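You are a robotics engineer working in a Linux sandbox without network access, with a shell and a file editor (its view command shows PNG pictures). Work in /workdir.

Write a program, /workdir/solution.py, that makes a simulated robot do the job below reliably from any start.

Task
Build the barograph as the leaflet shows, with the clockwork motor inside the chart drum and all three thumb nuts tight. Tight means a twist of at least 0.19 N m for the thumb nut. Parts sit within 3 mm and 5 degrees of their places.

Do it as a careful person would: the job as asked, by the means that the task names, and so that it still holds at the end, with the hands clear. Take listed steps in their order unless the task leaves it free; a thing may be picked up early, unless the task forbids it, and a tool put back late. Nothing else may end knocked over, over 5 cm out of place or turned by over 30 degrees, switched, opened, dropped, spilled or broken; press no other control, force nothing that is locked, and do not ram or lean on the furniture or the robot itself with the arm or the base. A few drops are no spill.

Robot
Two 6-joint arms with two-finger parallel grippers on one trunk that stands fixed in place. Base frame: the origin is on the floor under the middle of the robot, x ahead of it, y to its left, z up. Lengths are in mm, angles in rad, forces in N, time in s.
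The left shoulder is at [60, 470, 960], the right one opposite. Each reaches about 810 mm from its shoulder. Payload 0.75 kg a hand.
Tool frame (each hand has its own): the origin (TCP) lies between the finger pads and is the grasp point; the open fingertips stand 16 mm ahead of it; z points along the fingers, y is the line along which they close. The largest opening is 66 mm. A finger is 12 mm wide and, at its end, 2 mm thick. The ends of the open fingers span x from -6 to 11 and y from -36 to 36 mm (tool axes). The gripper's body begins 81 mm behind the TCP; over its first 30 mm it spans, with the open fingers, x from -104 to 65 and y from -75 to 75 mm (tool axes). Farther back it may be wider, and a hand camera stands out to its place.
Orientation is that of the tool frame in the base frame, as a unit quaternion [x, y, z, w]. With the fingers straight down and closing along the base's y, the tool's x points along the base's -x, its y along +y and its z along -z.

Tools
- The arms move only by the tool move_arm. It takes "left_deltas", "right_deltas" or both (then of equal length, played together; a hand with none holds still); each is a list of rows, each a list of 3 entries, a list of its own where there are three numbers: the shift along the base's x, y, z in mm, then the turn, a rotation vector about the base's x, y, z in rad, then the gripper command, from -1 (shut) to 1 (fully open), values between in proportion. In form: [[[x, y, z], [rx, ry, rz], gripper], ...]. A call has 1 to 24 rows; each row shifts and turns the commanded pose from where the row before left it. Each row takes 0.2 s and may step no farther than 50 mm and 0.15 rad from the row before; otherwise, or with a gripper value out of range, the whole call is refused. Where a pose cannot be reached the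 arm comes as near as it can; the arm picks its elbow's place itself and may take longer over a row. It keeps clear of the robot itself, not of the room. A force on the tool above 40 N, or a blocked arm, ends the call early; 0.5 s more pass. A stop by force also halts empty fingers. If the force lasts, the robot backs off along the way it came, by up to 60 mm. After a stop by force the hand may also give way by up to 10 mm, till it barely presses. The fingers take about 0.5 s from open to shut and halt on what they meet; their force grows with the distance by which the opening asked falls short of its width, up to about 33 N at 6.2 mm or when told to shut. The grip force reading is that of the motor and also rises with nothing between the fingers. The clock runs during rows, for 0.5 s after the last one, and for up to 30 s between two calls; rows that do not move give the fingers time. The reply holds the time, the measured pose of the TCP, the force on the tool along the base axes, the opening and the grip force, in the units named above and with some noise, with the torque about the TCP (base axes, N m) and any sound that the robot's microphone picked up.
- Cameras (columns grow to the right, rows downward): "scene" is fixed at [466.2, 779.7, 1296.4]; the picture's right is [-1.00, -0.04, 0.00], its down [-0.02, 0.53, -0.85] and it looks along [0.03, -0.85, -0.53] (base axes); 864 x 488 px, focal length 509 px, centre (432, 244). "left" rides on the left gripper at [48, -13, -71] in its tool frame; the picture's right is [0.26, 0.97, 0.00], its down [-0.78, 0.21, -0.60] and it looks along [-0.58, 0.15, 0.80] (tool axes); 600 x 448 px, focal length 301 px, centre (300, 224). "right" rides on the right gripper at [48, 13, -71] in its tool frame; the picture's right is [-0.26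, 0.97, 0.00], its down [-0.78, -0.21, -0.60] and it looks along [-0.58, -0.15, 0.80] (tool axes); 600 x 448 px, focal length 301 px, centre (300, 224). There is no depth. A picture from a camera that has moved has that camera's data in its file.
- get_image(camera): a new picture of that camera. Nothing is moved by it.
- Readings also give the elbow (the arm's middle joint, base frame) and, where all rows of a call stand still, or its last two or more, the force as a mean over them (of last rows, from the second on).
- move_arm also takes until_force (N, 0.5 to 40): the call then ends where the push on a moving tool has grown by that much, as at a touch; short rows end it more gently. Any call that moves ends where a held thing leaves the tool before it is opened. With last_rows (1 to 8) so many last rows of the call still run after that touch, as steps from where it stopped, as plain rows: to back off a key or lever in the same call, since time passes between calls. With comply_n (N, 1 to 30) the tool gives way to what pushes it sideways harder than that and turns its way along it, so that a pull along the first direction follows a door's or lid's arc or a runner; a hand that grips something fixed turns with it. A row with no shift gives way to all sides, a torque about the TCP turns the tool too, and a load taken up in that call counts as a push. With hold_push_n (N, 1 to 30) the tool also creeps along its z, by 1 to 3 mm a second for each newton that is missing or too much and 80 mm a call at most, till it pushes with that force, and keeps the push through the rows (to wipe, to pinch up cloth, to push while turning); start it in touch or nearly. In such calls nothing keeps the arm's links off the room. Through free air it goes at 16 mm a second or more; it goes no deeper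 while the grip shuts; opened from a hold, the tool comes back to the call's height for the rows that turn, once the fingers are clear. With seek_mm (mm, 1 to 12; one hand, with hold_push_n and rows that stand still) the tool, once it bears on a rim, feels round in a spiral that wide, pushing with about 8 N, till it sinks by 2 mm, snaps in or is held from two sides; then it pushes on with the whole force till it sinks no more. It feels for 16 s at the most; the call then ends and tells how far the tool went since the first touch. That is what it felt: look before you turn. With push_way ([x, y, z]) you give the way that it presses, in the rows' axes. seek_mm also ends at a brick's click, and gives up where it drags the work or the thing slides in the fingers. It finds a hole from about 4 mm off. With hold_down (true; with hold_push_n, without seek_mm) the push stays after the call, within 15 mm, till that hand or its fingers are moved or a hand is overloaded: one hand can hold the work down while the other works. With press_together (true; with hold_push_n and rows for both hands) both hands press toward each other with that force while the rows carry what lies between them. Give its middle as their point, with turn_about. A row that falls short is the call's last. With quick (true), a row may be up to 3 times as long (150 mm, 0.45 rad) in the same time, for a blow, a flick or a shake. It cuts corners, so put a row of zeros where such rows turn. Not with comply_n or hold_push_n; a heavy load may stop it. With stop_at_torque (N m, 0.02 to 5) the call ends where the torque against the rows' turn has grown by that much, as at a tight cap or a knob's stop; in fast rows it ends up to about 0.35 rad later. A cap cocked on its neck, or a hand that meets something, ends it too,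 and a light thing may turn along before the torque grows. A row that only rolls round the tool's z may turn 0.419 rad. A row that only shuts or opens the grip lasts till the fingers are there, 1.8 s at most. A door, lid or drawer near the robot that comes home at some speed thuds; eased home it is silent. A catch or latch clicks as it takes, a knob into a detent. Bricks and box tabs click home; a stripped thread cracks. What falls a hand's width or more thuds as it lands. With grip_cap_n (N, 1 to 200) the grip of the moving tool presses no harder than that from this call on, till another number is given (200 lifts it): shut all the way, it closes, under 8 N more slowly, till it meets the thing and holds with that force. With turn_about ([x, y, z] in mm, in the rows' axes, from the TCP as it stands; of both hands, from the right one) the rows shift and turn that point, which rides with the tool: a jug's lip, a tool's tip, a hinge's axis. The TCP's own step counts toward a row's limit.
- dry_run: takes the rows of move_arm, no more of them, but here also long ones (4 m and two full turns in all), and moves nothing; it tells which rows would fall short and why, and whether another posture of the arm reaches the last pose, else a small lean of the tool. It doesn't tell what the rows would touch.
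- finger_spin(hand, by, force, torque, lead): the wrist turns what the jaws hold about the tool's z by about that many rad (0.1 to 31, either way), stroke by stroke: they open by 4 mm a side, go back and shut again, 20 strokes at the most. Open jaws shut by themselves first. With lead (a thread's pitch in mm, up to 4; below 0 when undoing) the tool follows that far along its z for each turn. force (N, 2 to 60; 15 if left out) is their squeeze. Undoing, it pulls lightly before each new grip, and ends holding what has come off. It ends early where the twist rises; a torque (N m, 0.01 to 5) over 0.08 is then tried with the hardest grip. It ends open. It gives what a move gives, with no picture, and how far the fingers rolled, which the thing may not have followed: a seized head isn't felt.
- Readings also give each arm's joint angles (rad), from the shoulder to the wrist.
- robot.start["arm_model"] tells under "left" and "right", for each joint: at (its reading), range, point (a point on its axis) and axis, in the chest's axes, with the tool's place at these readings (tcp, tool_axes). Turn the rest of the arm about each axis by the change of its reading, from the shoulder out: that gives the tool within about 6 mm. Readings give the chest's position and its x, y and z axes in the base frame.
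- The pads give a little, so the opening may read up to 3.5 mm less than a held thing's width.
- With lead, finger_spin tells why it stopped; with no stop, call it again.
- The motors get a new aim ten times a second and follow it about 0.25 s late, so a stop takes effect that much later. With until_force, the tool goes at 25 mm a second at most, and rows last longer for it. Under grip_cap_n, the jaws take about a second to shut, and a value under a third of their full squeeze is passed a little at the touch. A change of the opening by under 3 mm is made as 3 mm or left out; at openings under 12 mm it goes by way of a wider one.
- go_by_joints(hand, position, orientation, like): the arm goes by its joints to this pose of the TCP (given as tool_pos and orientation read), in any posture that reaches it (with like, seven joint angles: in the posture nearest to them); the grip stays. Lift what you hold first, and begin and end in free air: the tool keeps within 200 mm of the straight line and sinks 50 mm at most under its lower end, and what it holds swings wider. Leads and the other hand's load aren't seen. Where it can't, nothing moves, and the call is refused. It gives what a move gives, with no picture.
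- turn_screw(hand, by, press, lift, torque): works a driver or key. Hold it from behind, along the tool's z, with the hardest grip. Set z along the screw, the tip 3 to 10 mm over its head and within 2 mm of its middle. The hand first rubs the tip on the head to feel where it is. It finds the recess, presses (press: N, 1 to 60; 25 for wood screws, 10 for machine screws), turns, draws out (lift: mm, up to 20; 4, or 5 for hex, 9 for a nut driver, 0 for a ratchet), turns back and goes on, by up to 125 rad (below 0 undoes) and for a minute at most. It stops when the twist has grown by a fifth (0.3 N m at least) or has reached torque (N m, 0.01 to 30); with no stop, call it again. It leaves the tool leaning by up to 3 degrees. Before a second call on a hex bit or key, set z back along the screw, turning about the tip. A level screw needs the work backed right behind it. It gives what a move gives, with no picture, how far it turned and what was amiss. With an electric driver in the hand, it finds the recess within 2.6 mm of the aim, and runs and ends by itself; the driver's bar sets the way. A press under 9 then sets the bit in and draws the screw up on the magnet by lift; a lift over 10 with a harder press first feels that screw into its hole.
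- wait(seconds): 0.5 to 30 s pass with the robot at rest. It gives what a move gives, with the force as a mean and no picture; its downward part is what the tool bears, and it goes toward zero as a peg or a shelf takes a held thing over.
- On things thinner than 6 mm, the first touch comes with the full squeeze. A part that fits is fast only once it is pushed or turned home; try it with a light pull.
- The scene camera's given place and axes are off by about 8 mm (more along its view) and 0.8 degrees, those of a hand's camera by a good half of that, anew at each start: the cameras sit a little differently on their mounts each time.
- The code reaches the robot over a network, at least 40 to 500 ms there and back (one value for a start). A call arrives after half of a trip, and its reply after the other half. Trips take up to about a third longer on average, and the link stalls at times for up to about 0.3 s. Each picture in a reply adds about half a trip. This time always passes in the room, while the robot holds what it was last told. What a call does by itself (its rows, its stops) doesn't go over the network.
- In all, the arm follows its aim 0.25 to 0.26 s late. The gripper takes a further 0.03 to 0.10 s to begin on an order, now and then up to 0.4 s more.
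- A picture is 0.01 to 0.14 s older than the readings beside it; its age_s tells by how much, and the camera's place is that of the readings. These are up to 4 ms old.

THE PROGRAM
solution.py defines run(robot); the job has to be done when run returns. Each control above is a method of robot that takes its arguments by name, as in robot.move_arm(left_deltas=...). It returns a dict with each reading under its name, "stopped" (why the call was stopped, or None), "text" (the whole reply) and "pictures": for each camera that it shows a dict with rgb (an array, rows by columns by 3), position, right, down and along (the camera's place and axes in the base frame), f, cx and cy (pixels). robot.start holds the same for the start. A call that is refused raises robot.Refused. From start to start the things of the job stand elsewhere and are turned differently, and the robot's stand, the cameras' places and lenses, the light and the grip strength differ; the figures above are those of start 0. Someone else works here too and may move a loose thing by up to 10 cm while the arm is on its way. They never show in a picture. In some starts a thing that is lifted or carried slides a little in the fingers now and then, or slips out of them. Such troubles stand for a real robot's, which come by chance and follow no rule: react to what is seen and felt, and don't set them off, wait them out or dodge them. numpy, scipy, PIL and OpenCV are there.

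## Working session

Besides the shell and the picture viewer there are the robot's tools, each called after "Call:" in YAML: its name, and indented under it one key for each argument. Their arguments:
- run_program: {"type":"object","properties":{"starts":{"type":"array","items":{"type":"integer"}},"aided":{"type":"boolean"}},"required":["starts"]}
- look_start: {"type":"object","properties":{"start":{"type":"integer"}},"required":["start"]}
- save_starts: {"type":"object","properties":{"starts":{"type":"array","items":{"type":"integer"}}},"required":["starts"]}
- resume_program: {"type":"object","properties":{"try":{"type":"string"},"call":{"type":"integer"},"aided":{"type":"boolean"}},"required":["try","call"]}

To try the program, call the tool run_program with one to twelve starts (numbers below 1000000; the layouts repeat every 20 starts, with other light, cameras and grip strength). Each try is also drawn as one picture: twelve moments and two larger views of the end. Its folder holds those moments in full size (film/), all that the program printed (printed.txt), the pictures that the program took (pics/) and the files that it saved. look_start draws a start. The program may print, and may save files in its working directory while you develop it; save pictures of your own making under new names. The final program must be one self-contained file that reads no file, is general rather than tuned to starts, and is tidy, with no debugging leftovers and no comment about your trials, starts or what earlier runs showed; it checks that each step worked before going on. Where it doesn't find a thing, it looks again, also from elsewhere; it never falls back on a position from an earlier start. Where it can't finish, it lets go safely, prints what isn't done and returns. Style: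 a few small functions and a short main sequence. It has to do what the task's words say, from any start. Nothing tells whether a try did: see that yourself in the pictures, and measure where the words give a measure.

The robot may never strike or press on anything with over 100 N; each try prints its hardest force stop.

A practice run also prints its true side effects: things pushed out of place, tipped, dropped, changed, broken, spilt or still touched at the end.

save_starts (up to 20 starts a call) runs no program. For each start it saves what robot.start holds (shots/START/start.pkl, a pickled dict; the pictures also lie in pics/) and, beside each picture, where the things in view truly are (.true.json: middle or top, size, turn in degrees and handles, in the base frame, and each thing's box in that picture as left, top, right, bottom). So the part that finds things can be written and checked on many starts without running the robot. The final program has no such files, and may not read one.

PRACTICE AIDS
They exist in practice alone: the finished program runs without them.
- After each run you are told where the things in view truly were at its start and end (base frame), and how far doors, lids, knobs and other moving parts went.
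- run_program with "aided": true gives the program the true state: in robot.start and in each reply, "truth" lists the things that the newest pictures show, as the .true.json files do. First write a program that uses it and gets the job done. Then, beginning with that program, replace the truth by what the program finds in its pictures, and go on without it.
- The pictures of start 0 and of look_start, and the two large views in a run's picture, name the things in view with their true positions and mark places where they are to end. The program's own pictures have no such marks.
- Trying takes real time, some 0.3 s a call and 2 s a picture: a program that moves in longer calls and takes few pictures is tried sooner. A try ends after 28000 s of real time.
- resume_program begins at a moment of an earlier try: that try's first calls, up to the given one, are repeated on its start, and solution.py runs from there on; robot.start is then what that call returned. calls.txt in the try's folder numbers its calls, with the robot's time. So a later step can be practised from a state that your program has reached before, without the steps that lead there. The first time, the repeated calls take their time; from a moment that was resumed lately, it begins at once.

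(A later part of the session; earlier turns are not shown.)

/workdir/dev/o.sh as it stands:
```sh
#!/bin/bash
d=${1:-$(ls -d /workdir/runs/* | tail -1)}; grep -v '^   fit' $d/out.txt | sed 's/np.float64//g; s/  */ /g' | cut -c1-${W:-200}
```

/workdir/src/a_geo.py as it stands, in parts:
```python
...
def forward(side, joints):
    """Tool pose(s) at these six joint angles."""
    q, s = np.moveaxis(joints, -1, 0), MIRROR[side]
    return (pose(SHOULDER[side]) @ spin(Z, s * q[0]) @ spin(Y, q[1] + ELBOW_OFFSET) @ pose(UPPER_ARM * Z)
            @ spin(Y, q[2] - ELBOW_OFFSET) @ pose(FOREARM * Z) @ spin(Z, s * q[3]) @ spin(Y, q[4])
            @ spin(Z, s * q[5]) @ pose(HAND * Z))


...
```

View /workdir/runs/028_start2/film.png

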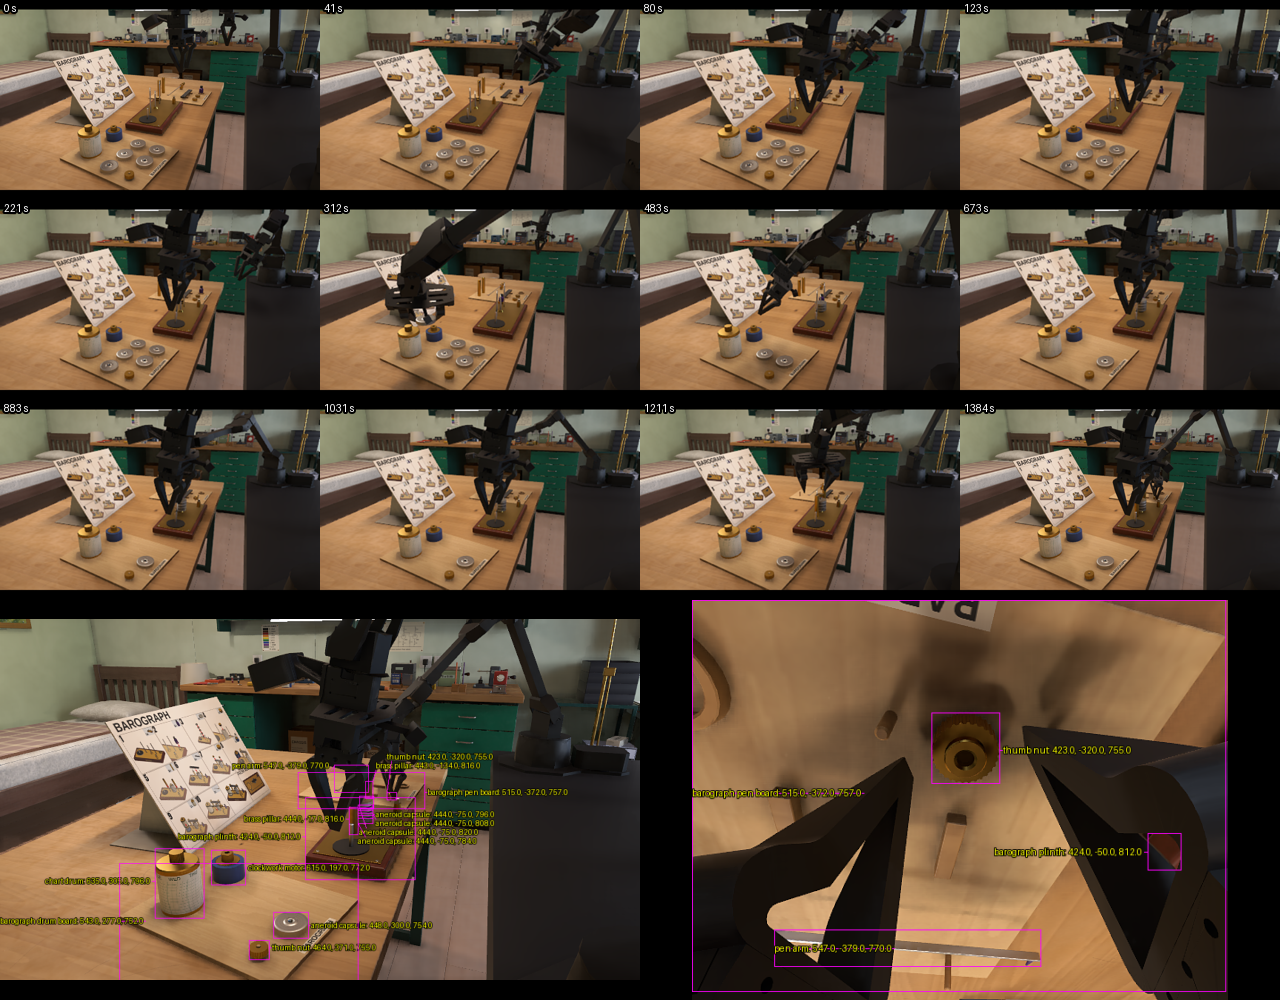

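```bash
cd /workdir; F='^ m \|^ stroke\|^-- real\|CHECKP\|^ File\|^ [~^]\|^ TEXT.*stop'; echo ==== 1; W=200 dev/o.sh runs/028_start1 | sed -n '/CHECKPOINT 10/,$p' | grep -v '^ m \|^-- real\|CHECKP' | cut -c1-200; echo ==== 5;  W=200 dev/o.sh runs/028_start5 | sed -n '/CHECKPOINT 10/,/Traceback/p' | grep -v '^ m \|^-- real\|CHECKP' | cut -c1-200
```

```text
==== 1
== nut (20, -83) right cost 1.5 lean 10 h 22 45 call 659
 picked right call 670 t 1085 at [ 456.28 -311.05 801.34] F [-1.1 -0.3 -6.8] M [ 0.05 -0.19 0.03] w 25.0 f 24.7 held [ 3.92 0. 18.66] from [ 458.1 -312.2 747.36]
 sits True [0.56, 0.56, 0.7] [ 0.11 -0.1 0.11 -0.03 0.05 0. ] ('[ 0. 58. 105.] yaw -58.0 tilt 0; [ 0. 0. 143.] yaw -77.0 tilt 0;', ([470.0, -1.0, 812.0], -90.0))
 STOPPED 710 stopped in row 11 (right hand): the arm was blocked; the commanded pose is now the measured one
 TEXT 710 stops so far: 1
 TEXT 710 stopped in row 11 (right hand): the arm was blocked; the commanded pose is now the measured one
!! TROUBLE tighten stopped in row 11 (right hand): the arm was blocked; the commanded pose is now the measured one pic 181 fit 800 ['left call 711 t 577 at [330.44 399.63 999.47] F [ 6.7 -2.8 0.3] M [
Trouble: stopped in row 11 (right hand): the arm was blocked; the commanded pose is now the measured one
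 stroke 0.50 [-0.03 0.04 0.55] w 35.7 err [-1.7 -0.89 -4.59] bias [-0.89 -0.47 -1.15] nut z 135.4 lean 2 [(136.0, -95.0)]
 sits False [0.61, 0.61, 0.24] [ 0.34 -0.36 -1.51 0.13 0.06 0. ] ('[ 0.2 57.9 105. ] yaw -71.0 tilt 0; [ -0.7 -0.8 143. ] yaw -115.0 tilt 0;', ([482.0, -3.0, 812.0], -103.0))
!! TROUBLE tighten the nut is not seen in its place pic 190 fit 830 ['left call 748 t 577 at [330.44 399.63 999.47] F [ 6.7 -2.8 0.3] M [-0.08 -0.23 0.02] w 65.7 f 0.0', 'right call 748 t 1190 at [ 45
Trouble: the nut is not seen in its place
 stroke 0.41 [-0.03 0.03 0.17 0.46] w 36.5 err [-0.15 -1.69 -3.25] bias [ 0.03 -0.54 0.39] nut z 136.1 lean 2 [(136.0, -115.0)]
 sits False [0.61, 0.61, 0.24] [ 0.23 -0.32 -1.61 0.09 0.01 0. ] ('[ 0.2 57.9 105. ] yaw -71.0 tilt 0; [ -0.9 0.2 143. ] yaw -137.0 tilt 0;', ([481.0, -4.0, 812.0], -103.0))
!! TROUBLE tighten the nut is not seen in its place pic 199 fit 860 ['left call 782 t 577 at [330.44 399.63 999.47] F [ 6.7 -2.8 0.3] M [-0.08 -0.23 0.02] w 65.7 f 0.0', 'right call 782 t 1239 at [ 45
Trouble: the nut is not seen in its place
Traceback (most recent call last):
 File "solution.py", line 1207, in run
 try: main(Spy(robot))
 ~~~~^^^^^^^^^^^^
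 File "solution.py", line 1222, in main
 assemble(Bench(robot), MOVEMENT + RECORDER)
 ~~~~~~~~^^^^^^^^^^^^^^^^^^^^^^^^^^^^^^^^^^^
 File "solution.py", line 1083, in assemble
 bench.build(seats[0])
 ~~~~~~~~~~~^^^^^^^^^^
 File "solution.py", line 1149, in g
 out = f(self, *a, **k)
 File "solution.py", line 1149, in g
 out = f(self, *a, **k)
 File "solution.py", line 979, in build
 self.retry(3, self.tighten, seat)
 ~~~~~~~~~~^^^^^^^^^^^^^^^^^^^^^^^
 File "solution.py", line 1007, in retry
 raise Trouble('a step keeps failing')
<run_path>.Trouble: a step keeps failing
real 2458 s cpu 218 s calls 782 pics 199
==== 5
== nut (20, -83) right cost 0.1 lean 0 h 22 45 call 758
 picked right call 769 t 1353 at [ 410.68 -344.5 798.65] F [-1.9 -0.3 -7.5] M [ 0.14 -0.25 0.02] w 24.9 f 33.2 held [ 3.5 0. 19.08] from [ 409.78 -344.88 747.92]
 sits True [0.44, 0.44, 0.56] [-0.32 0.08 -0.44 -0.01 -0.01 0. ] ('[ -0.4 58.7 105. ] yaw -73.0 tilt 0; [ -0.4 0.6 143. ] yaw -72.0 tilt 0;', ([422.0, -50.0, 812.0], -89.0))
 stroke 0.00 [-0.03 0.02] w 36.5 err [ 0.61 -0.52 -2.15] bias [ 0.73 -0.46 0.15] nut z 136.5 lean 0 [(136.0, -72.0)]
 stroke 0.00 [0. 0.05] w 36.2 err [-0.35 -0.33 -1.87] bias [ 0.53 -0.34 0.43] nut z 136.5 lean 0 [(136.0, -72.0)]
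 stroke 0.81 [-0.01 0.86] w 24.6 err [-3.05 0.6 -2.7 ] bias [0.53 0.03 1.16] nut z 136.5 lean 0 [(136.0, -72.0)]
 sits False [0.49, 0.49, 0.15] [-0.1 0.12 0.58 -0.02 0. -0. ] ('[ 0.4 58.4 105. ] yaw -74.0 tilt 0; [ 1.4 0.4 142. ] yaw 25.0 tilt 0;', ([418.0, -59.0, 812.0], -91.0))
!! TROUBLE tighten the nut is not seen in its place pic 233 fit 1103 ['left call 829 t 680 at [329.29 399.26 999.54] F [ 7.1 -3.5 1.4] M [ 0.01 -0.13 0.02] w 66.1 f 0.0', 'right call 829 t 1456 at [ 4
Trouble: the nut is not seen in its place
 stroke 0.54 [-0.06 0.61] w 35.7 err [-3.64 -2.76 -3.22] bias [ 0.04 -1.12 -0.93] nut z 135.7 lean 0 [(135.0, 25.0)]
 sits False [0.48, 0.49, 0.13] [-0.2 0.09 0.44 0. -0.02 -0. ] ('[ -0.1 58.7 105. ] yaw -75.0 tilt 0; [ -0.1 0.6 142. ] yaw 16.0 tilt 0;', ([416.0, -60.0, 812.0], -92.0))
!! TROUBLE tighten the nut is not seen in its place pic 242 fit 1133 ['left call 861 t 680 at [329.29 399.26 999.54] F [ 7.1 -3.5 1.4] M [ 0.01 -0.13 0.02] w 66.1 f 0.0', 'right call 861 t 1509 at [ 3
Trouble: the nut is not seen in its place
 stroke 0.06 [-0.04 0.03 0.03 0.03 0.04 0.04 0.03 0.02 0.09] w 36.2 err [-0.24 -0.08 -1.06] bias [0.01 0.14 1.21] nut z 135.5 lean 0 [(135.0, 16.0)]
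 stroke 0.07 [-0.02 0.04 0.03 0.05 0.1 0.04 0.05 0.07 0.05] w 36.2 err [ 0.14 0.31 -1.36] bias [0.01 0.14 1.27] nut z 135.5 lean 0 [(135.0, 16.0)]
 stroke 0.03 [0.01 0. 0.03 0.07 0.05 0. 0.06 0.07 0.06] w 36.2 err [-0.38 -0.36 -1.54] bias [0.01 0.14 1.38] nut z 135.5 lean 0 [(135.0, 16.0)]
 stroke 0.04 [-0.03 0.05 0.07 0.03 0.03 0.07 0.09 0.03 0.06] w 36.2 err [ 0.14 0.22 -1.14] bias [0.01 0.14 1.38] nut z 134.7 lean 0 [(134.0, 104.0)]
 stroke 0.05 [-0.01 0.06 0.06 0. 0.1 0.06 0.06 0.06 0.04] w 36.2 err [ 0.12 -0.18 -0.42] bias [0.01 0.14 1.38] nut z 134.7 lean 0 [(134.0, 104.0)]
 stroke 0.03 [0. 0.06 0.04 0.06 0.03 0.08 0.05 0.06 0.03] w 36.2 err [-1.01 0.27 -1.56] bias [0.01 0.14 1.53] nut z 134.7 lean 0 [(134.0, 104.0)]
 stroke 0.02 [0. 0.04 0.05 0.07 0.06 0.06 0.02 0.05 0.05] w 36.2 err [-0.23 0.28 -1.06] bias [0.01 0.14 1.53] nut z 134.0 lean 0 [(134.0, -167.0)]
 stroke 0.05 [-0.03 0. 0.01 0.1 0. 0.05 0.04 0.03 0.06] w 36.2 err [ 0.21 0.41 -0.14] bias [0.01 0.14 1.53] nut z 134.0 lean 0 [(134.0, -167.0)]
 stroke 0.03 [-0.02 0.03 0.06 0.04 0.05 0.07 0.06 0.08 0.01] w 36.2 err [-0.49 0.54 -0.7 ] bias [0.01 0.14 1.53] nut z 134.0 lean 0 [(134.0, -167.0)]
 stroke 0.07 [-0.07 0.03 0.05 0.07 0.05 0.07 0.04 0.04 0.12] w 36.2 err [ 0.42 0.55 -0.7 ] bias [0.01 0.14 1.53] nut z 133.7 lean 0 [(133.0, -77.0)]
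 stroke 0.05 [-0.05 0.05 0.04 0.01 0.1 0.06 0.02 0.05 0.02] w 36.2 err [ 0.81 0.75 -0.82] bias [0.01 0.14 1.53] nut z 133.7 lean 0 [(133.0, -77.0)]
 stroke 0.01 [0. 0.05 0.05 0.03 0.06 0.04 0.03 0.04 0.03] w 36.2 err [-0.16 0.73 -1.28] bias [0.01 0.14 1.64] nut z 133.7 lean 0 [(133.0, -77.0)]
 stroke 0.03 [-0.01 0.06 0.06 0.06 0.08 0.08 0.06 0.06 0.05] w 36.2 err [ 0.56 0.69 -1.12] bias [0.01 0.14 1.64] nut z 132.5 lean 0 [(132.0, 12.0)]
 stroke 0.03 [-0.04 0.04 0.05 0.04 0.07 0.07 0.06 0.08 0.03] w 36.2 err [ 0.59 0.49 -1.42] bias [0.01 0.14 1.75] nut z 132.5 lean 0 [(132.0, 12.0)]
 stroke 0.05 [-0.02 0.04 0.04 -0.01 0.02 0.07 0.08 0.05 0.1 ] w 36.2 err [ 0.71 0.31 -1.7 ] bias [0.01 0.03 1.75] nut z 132.5 lean 0 [(132.0, 12.0)]
 stroke 0.02 [-0.05 0.04 0.03 0.05 0.04 0.05 0.07 0.03 0.04] w 36.2 err [ 0.76 0.33 -0.62] bias [ 0.01 -0.19 1.75] nut z 132.0 lean 0 [(131.0, 102.0)]
 stroke 0.08 [0. 0.07 0.04 0.04 0.06 0.13 0.09 0.07 0.07] w 36.2 err [ 0.81 -0.23 -1.28] bias [ 0.01 -0.19 1.75] nut z 132.0 lean 0 [(131.0, 102.0)]
 stroke 0.04 [-0.02 0.09 0.04 0.07 0.01 0.09 0.08 0.06 0.01] w 36.2 err [ 0.54 0.07 -1.28] bias [ 0.01 -0.19 1.81] nut z 132.0 lean 0 [(131.0, 102.0)]
 stroke 0.07 [-0.04 0.07 0.03 0.05 0.02 0.04 0.08 0.07 0.12] w 36.2 err [ 0.98 0.48 -0.68] bias [ 0.01 -0.21 1.81] nut z 130.9 lean 0 [(131.0, -168.0)]
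 stroke 0.03 [-0.02 0.02 0.08 0.08 0.05 0.05 0.05 0.07 0.07] w 36.2 err [ 0.66 0.54 -1. ] bias [-0.03 -0.21 1.81] nut z 130.9 lean 0 [(131.0, -168.0)]
 stroke 0.22 [-0.01 0.07 0.09 0.04 0.02 0.02 0.12 0.1 0.27] w 36.2 err [ 1.6 0.56 -0.64] bias [-0.03 -0.24 1.84] nut z 130.9 lean 0 [(131.0, -168.0)]
 stroke 0.34 [0.01 0.39] w 36.2 err [0.18 0.55 0.67] bias [-0.03 -0.24 1.84] nut z 130.3 lean 0 [(130.0, -78.0)]
 sits True [0.43, 0.43, 0.5] [-0.23 0.02 -0.59 -0.01 0.01 -0. ] ('[ -0.1 57.7 105. ] yaw -75.0 tilt 0; [ 0.9 -0.3 137. ] yaw -87.0 tilt 0;', ([415.0, -60.0, 812.0], -92.0))
== nut (20, 33) left cost 4.5 lean 20 h -75 -52 call 1127
 picked left call 1139 t 1897 at [430.99 339.11 802.22] F [-2.3 0.1 -7.8] M [ 0.02 -0.21 0.08] w 24.4 f 32.8 held [ 7.45 0. 19.01] from [431.65 337.8 748.56]
 STOPPED 1140 stopped in row 5 (left hand): the held thing left the tool; the commanded pose is now the measured one
 TEXT 1140 stopped in row 5 (left hand): the held thing left the tool; the commanded pose is now the measured one
!! TROUBLE fit stopped in row 5 (left hand): the held thing left the tool; the commanded pose is now the measured one pic 258 fit 1182 ['left call 1141 t 1900 at [431.27 339.56 909.19] F [ 3.5 -0.4 1.
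Trouble: stopped in row 5 (left hand): the held thing left the tool; the commanded pose is now the measured one
 sits False [0.49, 0.49, 0.12] [-0.08 -0.07 -0.43 -0.01 -0.01 0. ] ('[ -0.1 -58.3 105. ] yaw -75.0 tilt 0;', ([415.0, -60.0, 812.0], -92.0))
survey room 152.0 call 1196
 drum (array([614.6, 321.2, 748.3]), (0.0), array([-2., 3.]))
 motor (array([624.9, 211.9, 747.2]), (0.0), array([-1., 4.]))
 nut (array([400.7, 352.1, 744.6]), (0.0), array([-2., 2.]))
 pen (array([ 529.9, -461. , 754.6]), (-5.0), array([ -8., -82.]))
== nut (20, 33) left cost 4.6 lean 20 h 38 -52 call 1196
 picked left call 1208 t 2041 at [399.42 349.78 799.58] F [-2. 1.6 -7.6] M [-0.16 -0.13 -0.13] w 24.9 f 33.2 held [ 7.52 0. 20.88] from [400.3 350.94 744.65]
 sits False [0.57, 0.57, 0.52] [-0.33 0.55 -3.56 -0.04 -0.04 -0. ] ('[ -0.1 -58.3 105. ] yaw -75.0 tilt 0; [ -0.1 -0.3 143. ] yaw 157.0 tilt 180;', ([415.0, -60.0, 812.0], -92.0))
!! TROUBLE fit the nut is not seen in its place pic 289 fit 1275 ['left call 1242 t 2098 at [397.58 70.36 988.58] F [-3.8 1.3 0.4] M [0.08 0.03 0. ] w 65.8 f 0.0', 'right call 1242 t 2024 at [ 333.11 
Trouble: the nut is not seen in its place
 sits False [0.5, 0.5, 0.49] [ 0.14 -0.58 -4. 0.03 0.05 -0. ] ('[ -0.1 -58.3 105. ] yaw -75.0 tilt 0; [ -0.1 -0.3 143. ] yaw 157.0 tilt 180;', ([415.0, -60.0, 812.0], -92.0))
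survey room 152.0 call 1293
 drum (array([619.5, 317.9, 748.5]), (0.0), array([-2., 3.]))
 motor (array([632.1, 207.9, 749.3]), (0.0), array([-2., 3.]))
 nut (array([ 402.4, -420.5, 740.9]), (0.0), array([ -31., -276.]))
 pen (array([ 529.8, -460.6, 755. ]), (-5.4), array([ -8., -82.]))
== nut (20, 33) right cost 2.9 lean 10 h 68 52 call 1293
!! TROUBLE fit the nut is not where it was pic 306 fit 1293 ['left call 1296 t 2161 at [330.3 398.88 999.53] F [ 7.2 -3.4 2.1] M [-0.15 -0.17 0. ] w 65.8 f 0.0', 'right call 1296 t 2220 at [ 408.56 -4
Traceback (most recent call last):
```

```bash
cd /workdir; cat > dev/jl.py <<'EOF'
from lib import *
run,a,b=sys.argv[1],int(sys.argv[2]),int(sys.argv[3])
for e in pickle.load(open('runs/%s/joints.pkl'%run,'rb')):
    if a<=e['call']<=b:
        T=forward(e['side'],e['joints']); W=forward(e['side'],e['want'])
        print(e['call'],e['side'][0],'/'.join(e['who'][1:3])[:18].ljust(18),'n%2d'%e['rows'],'at',(T[:3,3]-[0,0,740]).round(1),'err',(T-W)[:3,3].round(1),'lag',((e['joints']-e['aim'])*1000).round().astype(int),''.join('+' if r else '-' for r in e['rising']),'F',np.round(e['F']).astype(int),'w',e['w'])
e['joints']
EOF
python3 dev/jl.py 028_start1 700 716; echo; python3 dev/jl.py 028_start5 798 824;  W=200 dev/o.sh runs/028_start8 | sed -n '/CHECKPOINT 10/,/Traceback/p' | grep -v '^ m \|^-- real\|CHECKP' | cut -c1-200 | tail -22;  python3 dev/jl.py 028_start8 1484 1500
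```

```text
700 r go/travel          n 2 at [501.  -83.6 178.3] err [ 0.5 -0.6  2.2] lag [ 1 51 -8 -4 12  0] --++-+ F [ 5  4 -1] w 35.9
702 r shift/approach     n 5 at [501.1 -81.6 168. ] err [1.  0.6 6.2] lag [ -2  46 -11  -3  11   1] +-++-+ F [14 11  2] w 35.9
704 r shift/approach     n 5 at [499.7 -82.6 153.2] err [0.3 1.1 3.4] lag [ -1  52 -13  -3  13   2] +-++-+ F [15 14  1] w 35.9
706 r shift/approach     n 2 at [500.4 -83.4 151.5] err [0.7 1.  3.8] lag [  3  51 -13  -4  12   6] --++-- F [14 14  2] w 35.9
707 r turn_to/g          n 7 at [496.3 -83.8 144.4] err [-1.2 -0.2 -1.8] lag [ 3  4 19 -3 -5  5] -+-++- F [-16 -12  -2] w 35.9
709 r grip/stroke        n 1 at [498.  -84.7 144.3] err [ 0.5 -1.2 -1.9] lag [ 0  9 12 -1 -1  3] -+-++- F [-10  -9   0] w 22.7
711 r turn_to/g          n13 at [494.3 -78.8 147. ] err [-0.2 -0.3 -0. ] lag [  1  27   8  -3   1 -37] ++--++ F [-4 -4 -2] w 36.3
713 r let_go/clear_hands n 1 at [494.7 -78.9 147. ] err [ 0.4 -0.1  0. ] lag [  0  27   7  -2  -1 -29] ++--++ F [6 4 1] w 48.3
715 r shift/clear_hands  n 7 at [494.2 -79.4 182.6] err [-0.5 -0.6 -4.5] lag [-2  7 22  0 -8 -1] ++--+- F [-13 -11  -3] w 48.3
716 r go/travel          n17 at [ 329.8 -398.7  259.8] err [-0.2  1.3 -0.2] lag [ 5 23 -1  0 -4  3] --+++- F [8 3 1] w 48.3

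799 r shift/approach     n 3 at [ 445.4 -127.2  156.6] err [-0.3  0.7  0.7] lag [ 4  3  0 -1  4  3] -++--+ F [2 3 4] w 35.7
801 r shift/approach     n 3 at [ 444.8 -127.8  149.8] err [-0.8  0.5  0.2] lag [5 3 1 0 4 4] -++--+ F [2 3 3] w 35.7
802 r turn_to/g          n 7 at [ 444.7 -127.3  147.6] err [ 1.  -0.4 -1.5] lag [-2 51 -4 -3  5 10] +-+--- F [ 9  7 -2] w 35.7
804 r grip/stroke        n 1 at [ 443.7 -126.9  147.6] err [ 0.  -0.  -1.5] lag [-1 49  0 -1  3  8] +-+--- F [12 12  0] w 24.4
805 r turn_to/g          n13 at [ 445.9 -129.4  147.2] err [-1.6  1.7 -2.3] lag [ 6 46  7  3 -6 -8] --+--+ F [ 9 11  0] w 24.4
806 r stroke/g           n 1 at [ 447.4 -131.1  147.2] err [-0.1 -0.  -2.3] lag [ 2 47  6  1 -4 -6] --+--+ F [ 7  8 -2] w 36.5
807 r turn_to/g          n13 at [ 445.  -128.1  147.7] err [ 0.7 -0.7 -1.7] lag [-3 50 -3 -1  5  6] +-+--- F [13 12  0] w 36.5
808 r grip/stroke        n 1 at [ 443.8 -127.8  147.7] err [-0.5 -0.4 -1.7] lag [-2 48  2  1  3  1] +-+--- F [13 12  0] w 24.4
809 r turn_to/g          n13 at [ 445.2 -129.1  147.4] err [-2.2  1.9 -2.4] lag [ 7 49  1  3  2 -4] --+--+ F [7 9 0] w 24.4
810 r stroke/g           n 1 at [ 446.5 -130.9  147.4] err [-0.9  0.  -2.3] lag [ 4 49  3  0  2  0] --+--+ F [ 7  8 -2] w 36.2
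811 r turn_to/g          n13 at [ 444.3 -128.6  146.8] err [ 0.2 -1.3 -2.9] lag [-4 52 -1  1  7  6] +-+--- F [ 7  6 -4] w 36.2
812 r grip/stroke        n 1 at [ 443.6 -128.7  146.1] err [-0.5 -1.5 -3.6] lag [-4 53 -1  3  9  0] +-+--- F [ 2  3 -2] w 22.9
813 r turn_to/g          n13 at [ 443.9 -129.8  146.6] err [-3.5  0.7 -3.9] lag [  7  50   6   5   4 -67] --+--+ F [ 4  5 -6] w 24.1
815 r let_go/stroke      n 1 at [ 443.9 -129.7  146.6] err [0.  0.1 0. ] lag [ 0 26  5  0  2  8] --+--+ F [ 4  5 -2] w 24.6
817 r shift/work         n 5 at [ 445.2 -132.2  175.1] err [ 1.3 -2.5 -1.5] lag [-3 47 17  0 -5 -3] ----++ F [-1 -1 -5] w 36.0
818 r go/travel          n12 at [215.  -68.9 213.1] err [-0.4  0.3 -1.8] lag [-2 39 -2  6 -4 -7] +-+-++ F [ 3 11 -2] w 66.1
819 r look_at/find_plint n 1 at [215.  -68.9 213.1] err [-0.4  0.3 -1.8] lag [-2 39 -2  6 -4 -7] +-+-++ F [ 3 10 -1] w 66.1
821 r go/travel          n10 at [ 366.8 -186.7  255.1] err [-0.5 -0.1  0.9] lag [ 4  0 13 -6 -2  9] -+-++- F [-7 -6 -4] w 66.1
822 r look_at/sits       n 1 at [ 366.8 -186.7  255.1] err [-0.5 -0.1  0.9] lag [ 4  0 13 -6 -2  9] -+-++- F [-7 -7 -4] w 66.1
824 r go/travel          n 9 at [ 342.3 -139.7  246.5] err [-0.4 -0.5  0.1] lag [-3 -1 18  4 -8 -5] ++--++ F [ -5 -10  -4] w 66.1
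 stroke 0.02 [0. 0.06] w 36.4 err [ 1. -0.96 0.02] bias [-1.66 -0.49 -0.34] nut z 131.7 lean 0 [(131.0, 129.0)]
 stroke 0.00 [-0.01 0.01] w 36.4 err [ 0.53 -1.89 -0.26] bias [-1.66 -0.47 -0.34] nut z 131.7 lean 0 [(131.0, 129.0)]
 stroke 0.02 [-0.04 0.05 0.02 0.04 0.04 0.06 0.03 0.04 0.04] w 36.4 err [ 1.28 -0.82 0.81] bias [-1.89 -0.47 -0.34] nut z 130.9 lean 0 [(131.0, -139.0)]
 stroke 0.03 [-0.01 0.04 0.03 0.05 0.01 0.07 0.01 0.03 0. ] w 36.4 err [ 0.57 -1.31 1.2 ] bias [-1.89 -0.47 -0.48] nut z 130.9 lean 0 [(131.0, -139.0)]
 stroke 0.25 [-0.01 0.02 0.04 0.05 0.06 0.26 0.11 0.12 0.28 0.29 0.24 0.18 0.08 0.15 0.16 0.19] w 36.4 err [-2.78 -0.86 -2.26] bias [-1.89 -0.47 -0.07] nut z 130.9 lean 0 [(131.0, -139.0)]
 stroke 0.29 [0.03 0.26 0.28 0.27 0.33] w 36.4 err [-0.65 0.97 0.36] bias [-1.89 -0.5 -0.07] nut z 130.1 lean 0 [(130.0, -48.0)]
 sits True [0.54, 0.54, 0.61] [ 0.09 -0.22 -0.08 -0.01 0.03 0. ] ('[ 0.4 0.3 137. ] yaw -68.0 tilt 0; [ 0.4 58.4 105. ] yaw -57.0 tilt 0;', ([421.0, -54.0, 812.0], -91.0))
== nut (20, 33) left cost 4.4 lean 20 h 38 -52 call 1429
 picked left call 1441 t 2337 at [449.2 369.91 800.86] F [ 0. 0.3 -6.6] M [-0.13 -0.19 -0.1 ] w 24.5 f 30.1 held [ 7.85 0. 18.57] from [450.77 368.33 748.03]
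 sits True [0.62, 0.62, 0.67] [-0.02 -0.02 0. 0.03 -0.02 0. ] ('[ 0.4 -57.6 105. ] yaw -57.0 tilt 0; [ 0.4 0.4 143. ] yaw 177.0 tilt 0;', ([421.0, -54.0, 812.0], -91.0))
 stroke 0.14 [-0.03 0.21] w 36.4 err [-1.28 0.05 -1.85] bias [-0.41 0.98 0.86] nut z 137.0 lean 5 [(136.0, 177.0)]
 stroke 1.16 [-0.02 1.23] w 24.5 err [ 1.72 -2.76 -2.02] bias [-0.41 0.92 1.61] nut z 137.0 lean 5 [(136.0, 177.0)]
 STOPPED 1493 stopped in row 3 (right hand): the force on the tool passed its limit at 40 N (the readings are from after the stop); the commanded pose is now the measured one
 TEXT 1493 stops so far: 1, the hardest at 40 N
 TEXT 1493 stopped in row 3 (right hand): the force on the tool passed its limit at 40 N (the readings are from after the stop); the commanded pose is now the measured one
!! TROUBLE tighten stopped in row 3 (right hand): the force on the tool passed its limit at 40 N (the readings are from after the stop); the commanded pose is now the measured one pic 438 fit 2026 ['l
Trouble: stopped in row 3 (right hand): the force on the tool passed its limit at 40 N (the readings are from after the stop); the commanded pose is now the measured one
 STOPPED 1499 stopped in row 3 (right hand): the force on the tool passed its limit at 40 N (the readings are from after the stop); the commanded pose is now the measured one
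Trouble: stopped in row 3 (right hand): the force on the tool passed its limit at 40 N (the readings are from after the stop); the commanded pose is now the measured one
 STOPPED 1505 stopped in row 2 (right hand): the force on the tool passed its limit at 40 N (the readings are from after the stop); the commanded pose is now the measured one
Trouble: stopped in row 2 (right hand): the force on the tool passed its limit at 40 N (the readings are from after the stop); the commanded pose is now the measured one
Traceback (most recent call last):
1484 r let_go/stroke      n 1 at [438.1 -22.7 148.2] err [ 0.5 -0.5 -0.3] lag [ 0 24 15 -3 -6  2] ++--++ F [4 4 4] w 36.4
1486 r turn_to/g          n13 at [436.7 -19.3 147.5] err [ 0.6  0.2 -3.4] lag [ 3 17  0 -6  3 12] -+-++- F [-15 -16  -3] w 36.4
1487 r grip/stroke        n 1 at [436.5 -19.  147.3] err [ 0.4  0.5 -3.6] lag [ 3 18 -1 -3  3  3] -+-++- F [-8 -8 -1] w 23.0
1488 r turn_to/g          n13 at [440.7 -25.3 148.1] err [ 1.8 -3.4 -3.5] lag [-11  13   8  11   6 -80] ++--++ F [-13 -22  -4] w 24.1
1490 r let_go/stroke      n 1 at [441.  -25.5 148.1] err [ 0.3 -0.2 -0. ] lag [-2 26 10  4 -3  4] ++--++ F [ -7 -10  -4] w 24.5
1492 r shift/work         n 5 at [437.2 -29.6 150.9] err [ -3.8  -4.  -27.2] lag [-2 40 35  4 -5 -1] ++--+- F [-19 -22 -21] w 36.4
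1494 r go/travel          n 3 at [431.7 -37.3 150.2] err [0.1 0.  0. ] lag [ 0 31  0 -1  5  0] +-+-+- F [ 2  2 -4] w 65.9
1496 r let_go/clear_hands n 1 at [431.7 -37.3 150.2] err [0. 0. 0.] lag [ 0 28  6  0  1  0] +-+-+- F [ 2  2 -2] w 65.9
1498 r shift/clear_hands  n 7 at [428.4 -39.3 159.8] err [ -3.4  -2.  -30.5] lag [  2  73 -15  -3  21   5] ++--+- F [-14 -18 -20] w 65.9
1500 r go/travel          n 3 at [421.3 -41.1 151.7] err [ 0.2  0.2 -0.1] lag [ 0 29  6 -1  0  0] +-+--+ F [14 16  6] w 65.9
```

View /workdir/runs/028_start8/film.png

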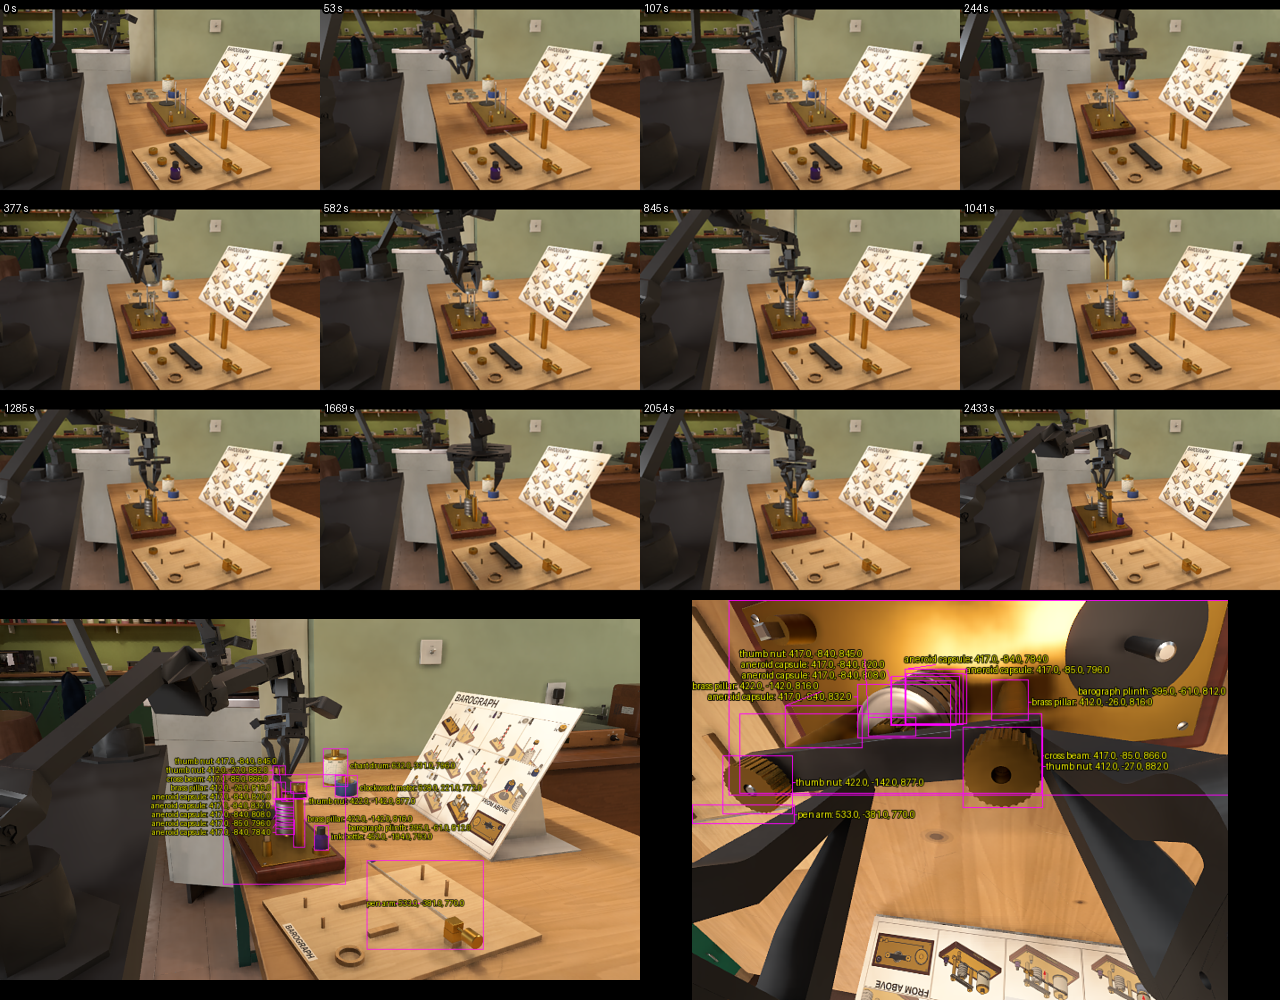

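```bash
cd /workdir; ls runs/028_start8/film runs/028_start8 | head -60; ls runs/028_start8/pics | tail -3; tail -22 runs/028_start8/calls.txt | cut -c1-200
```

```text
runs/028_start8:
calls.txt
cp_01.pkl
cp_02.pkl
cp_03.pkl
cp_04.pkl
cp_05.pkl
cp_06.pkl
cp_07.pkl
cp_08.pkl
cp_09.pkl
cp_10.pkl
cp_11.pkl
cp_moved00.pkl
cp_survey1049.pkl
cp_survey1158.pkl
cp_survey85.pkl
cp_survey878.pkl
cp_trouble1097.pkl
cp_trouble1494.pkl
cp_trouble818.pkl
cp_trouble988.pkl
film
film.png
fit0025.jpg
fit0037.jpg
fit0049.jpg
fit0061.jpg
fit0062.jpg
fit0073.jpg
fit0085.jpg
fit0093.jpg
fit0096.jpg
fit0102.jpg
fit0108.jpg
fit0120.jpg
fit0132.jpg
fit0144.jpg
fit0156.jpg
fit0168.jpg
fit0169.jpg
fit0180.jpg
fit0181.jpg
fit0192.jpg
fit0193.jpg
fit0204.jpg
fit0205.jpg
fit0216.jpg
fit0217.jpg
fit0228.jpg
fit0229.jpg
fit0240.jpg
fit0241.jpg
fit0252.jpg
fit0253.jpg
fit0264.jpg
fit0265.jpg
fit0276.jpg
fit0277.jpg
fit0288.jpg
995_right.png
998_right.json
998_right.png
1485 2401.9 s go_by_joints
1486 2405.1 s move_arm
1487 2406.1 s move_arm
1488 2409.3 s move_arm
1489 2410.2 s go_by_joints
1490 2415.8 s move_arm
1491 2416.6 s go_by_joints
1492 2418.2 s move_arm
1493 2419.5 s move_arm
1494 2420.3 s go_by_joints
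1495 2421.2 s go_by_joints
1496 2422.0 s move_arm
1497 2422.8 s go_by_joints
1498 2424.8 s move_arm
1499 2426.0 s move_arm
1500 2426.8 s go_by_joints
1501 2427.6 s go_by_joints
1502 2428.4 s move_arm
1503 2429.2 s go_by_joints
1504 2431.2 s move_arm
1505 2432.2 s move_arm
1506 2433.0 s go_by_joints
```

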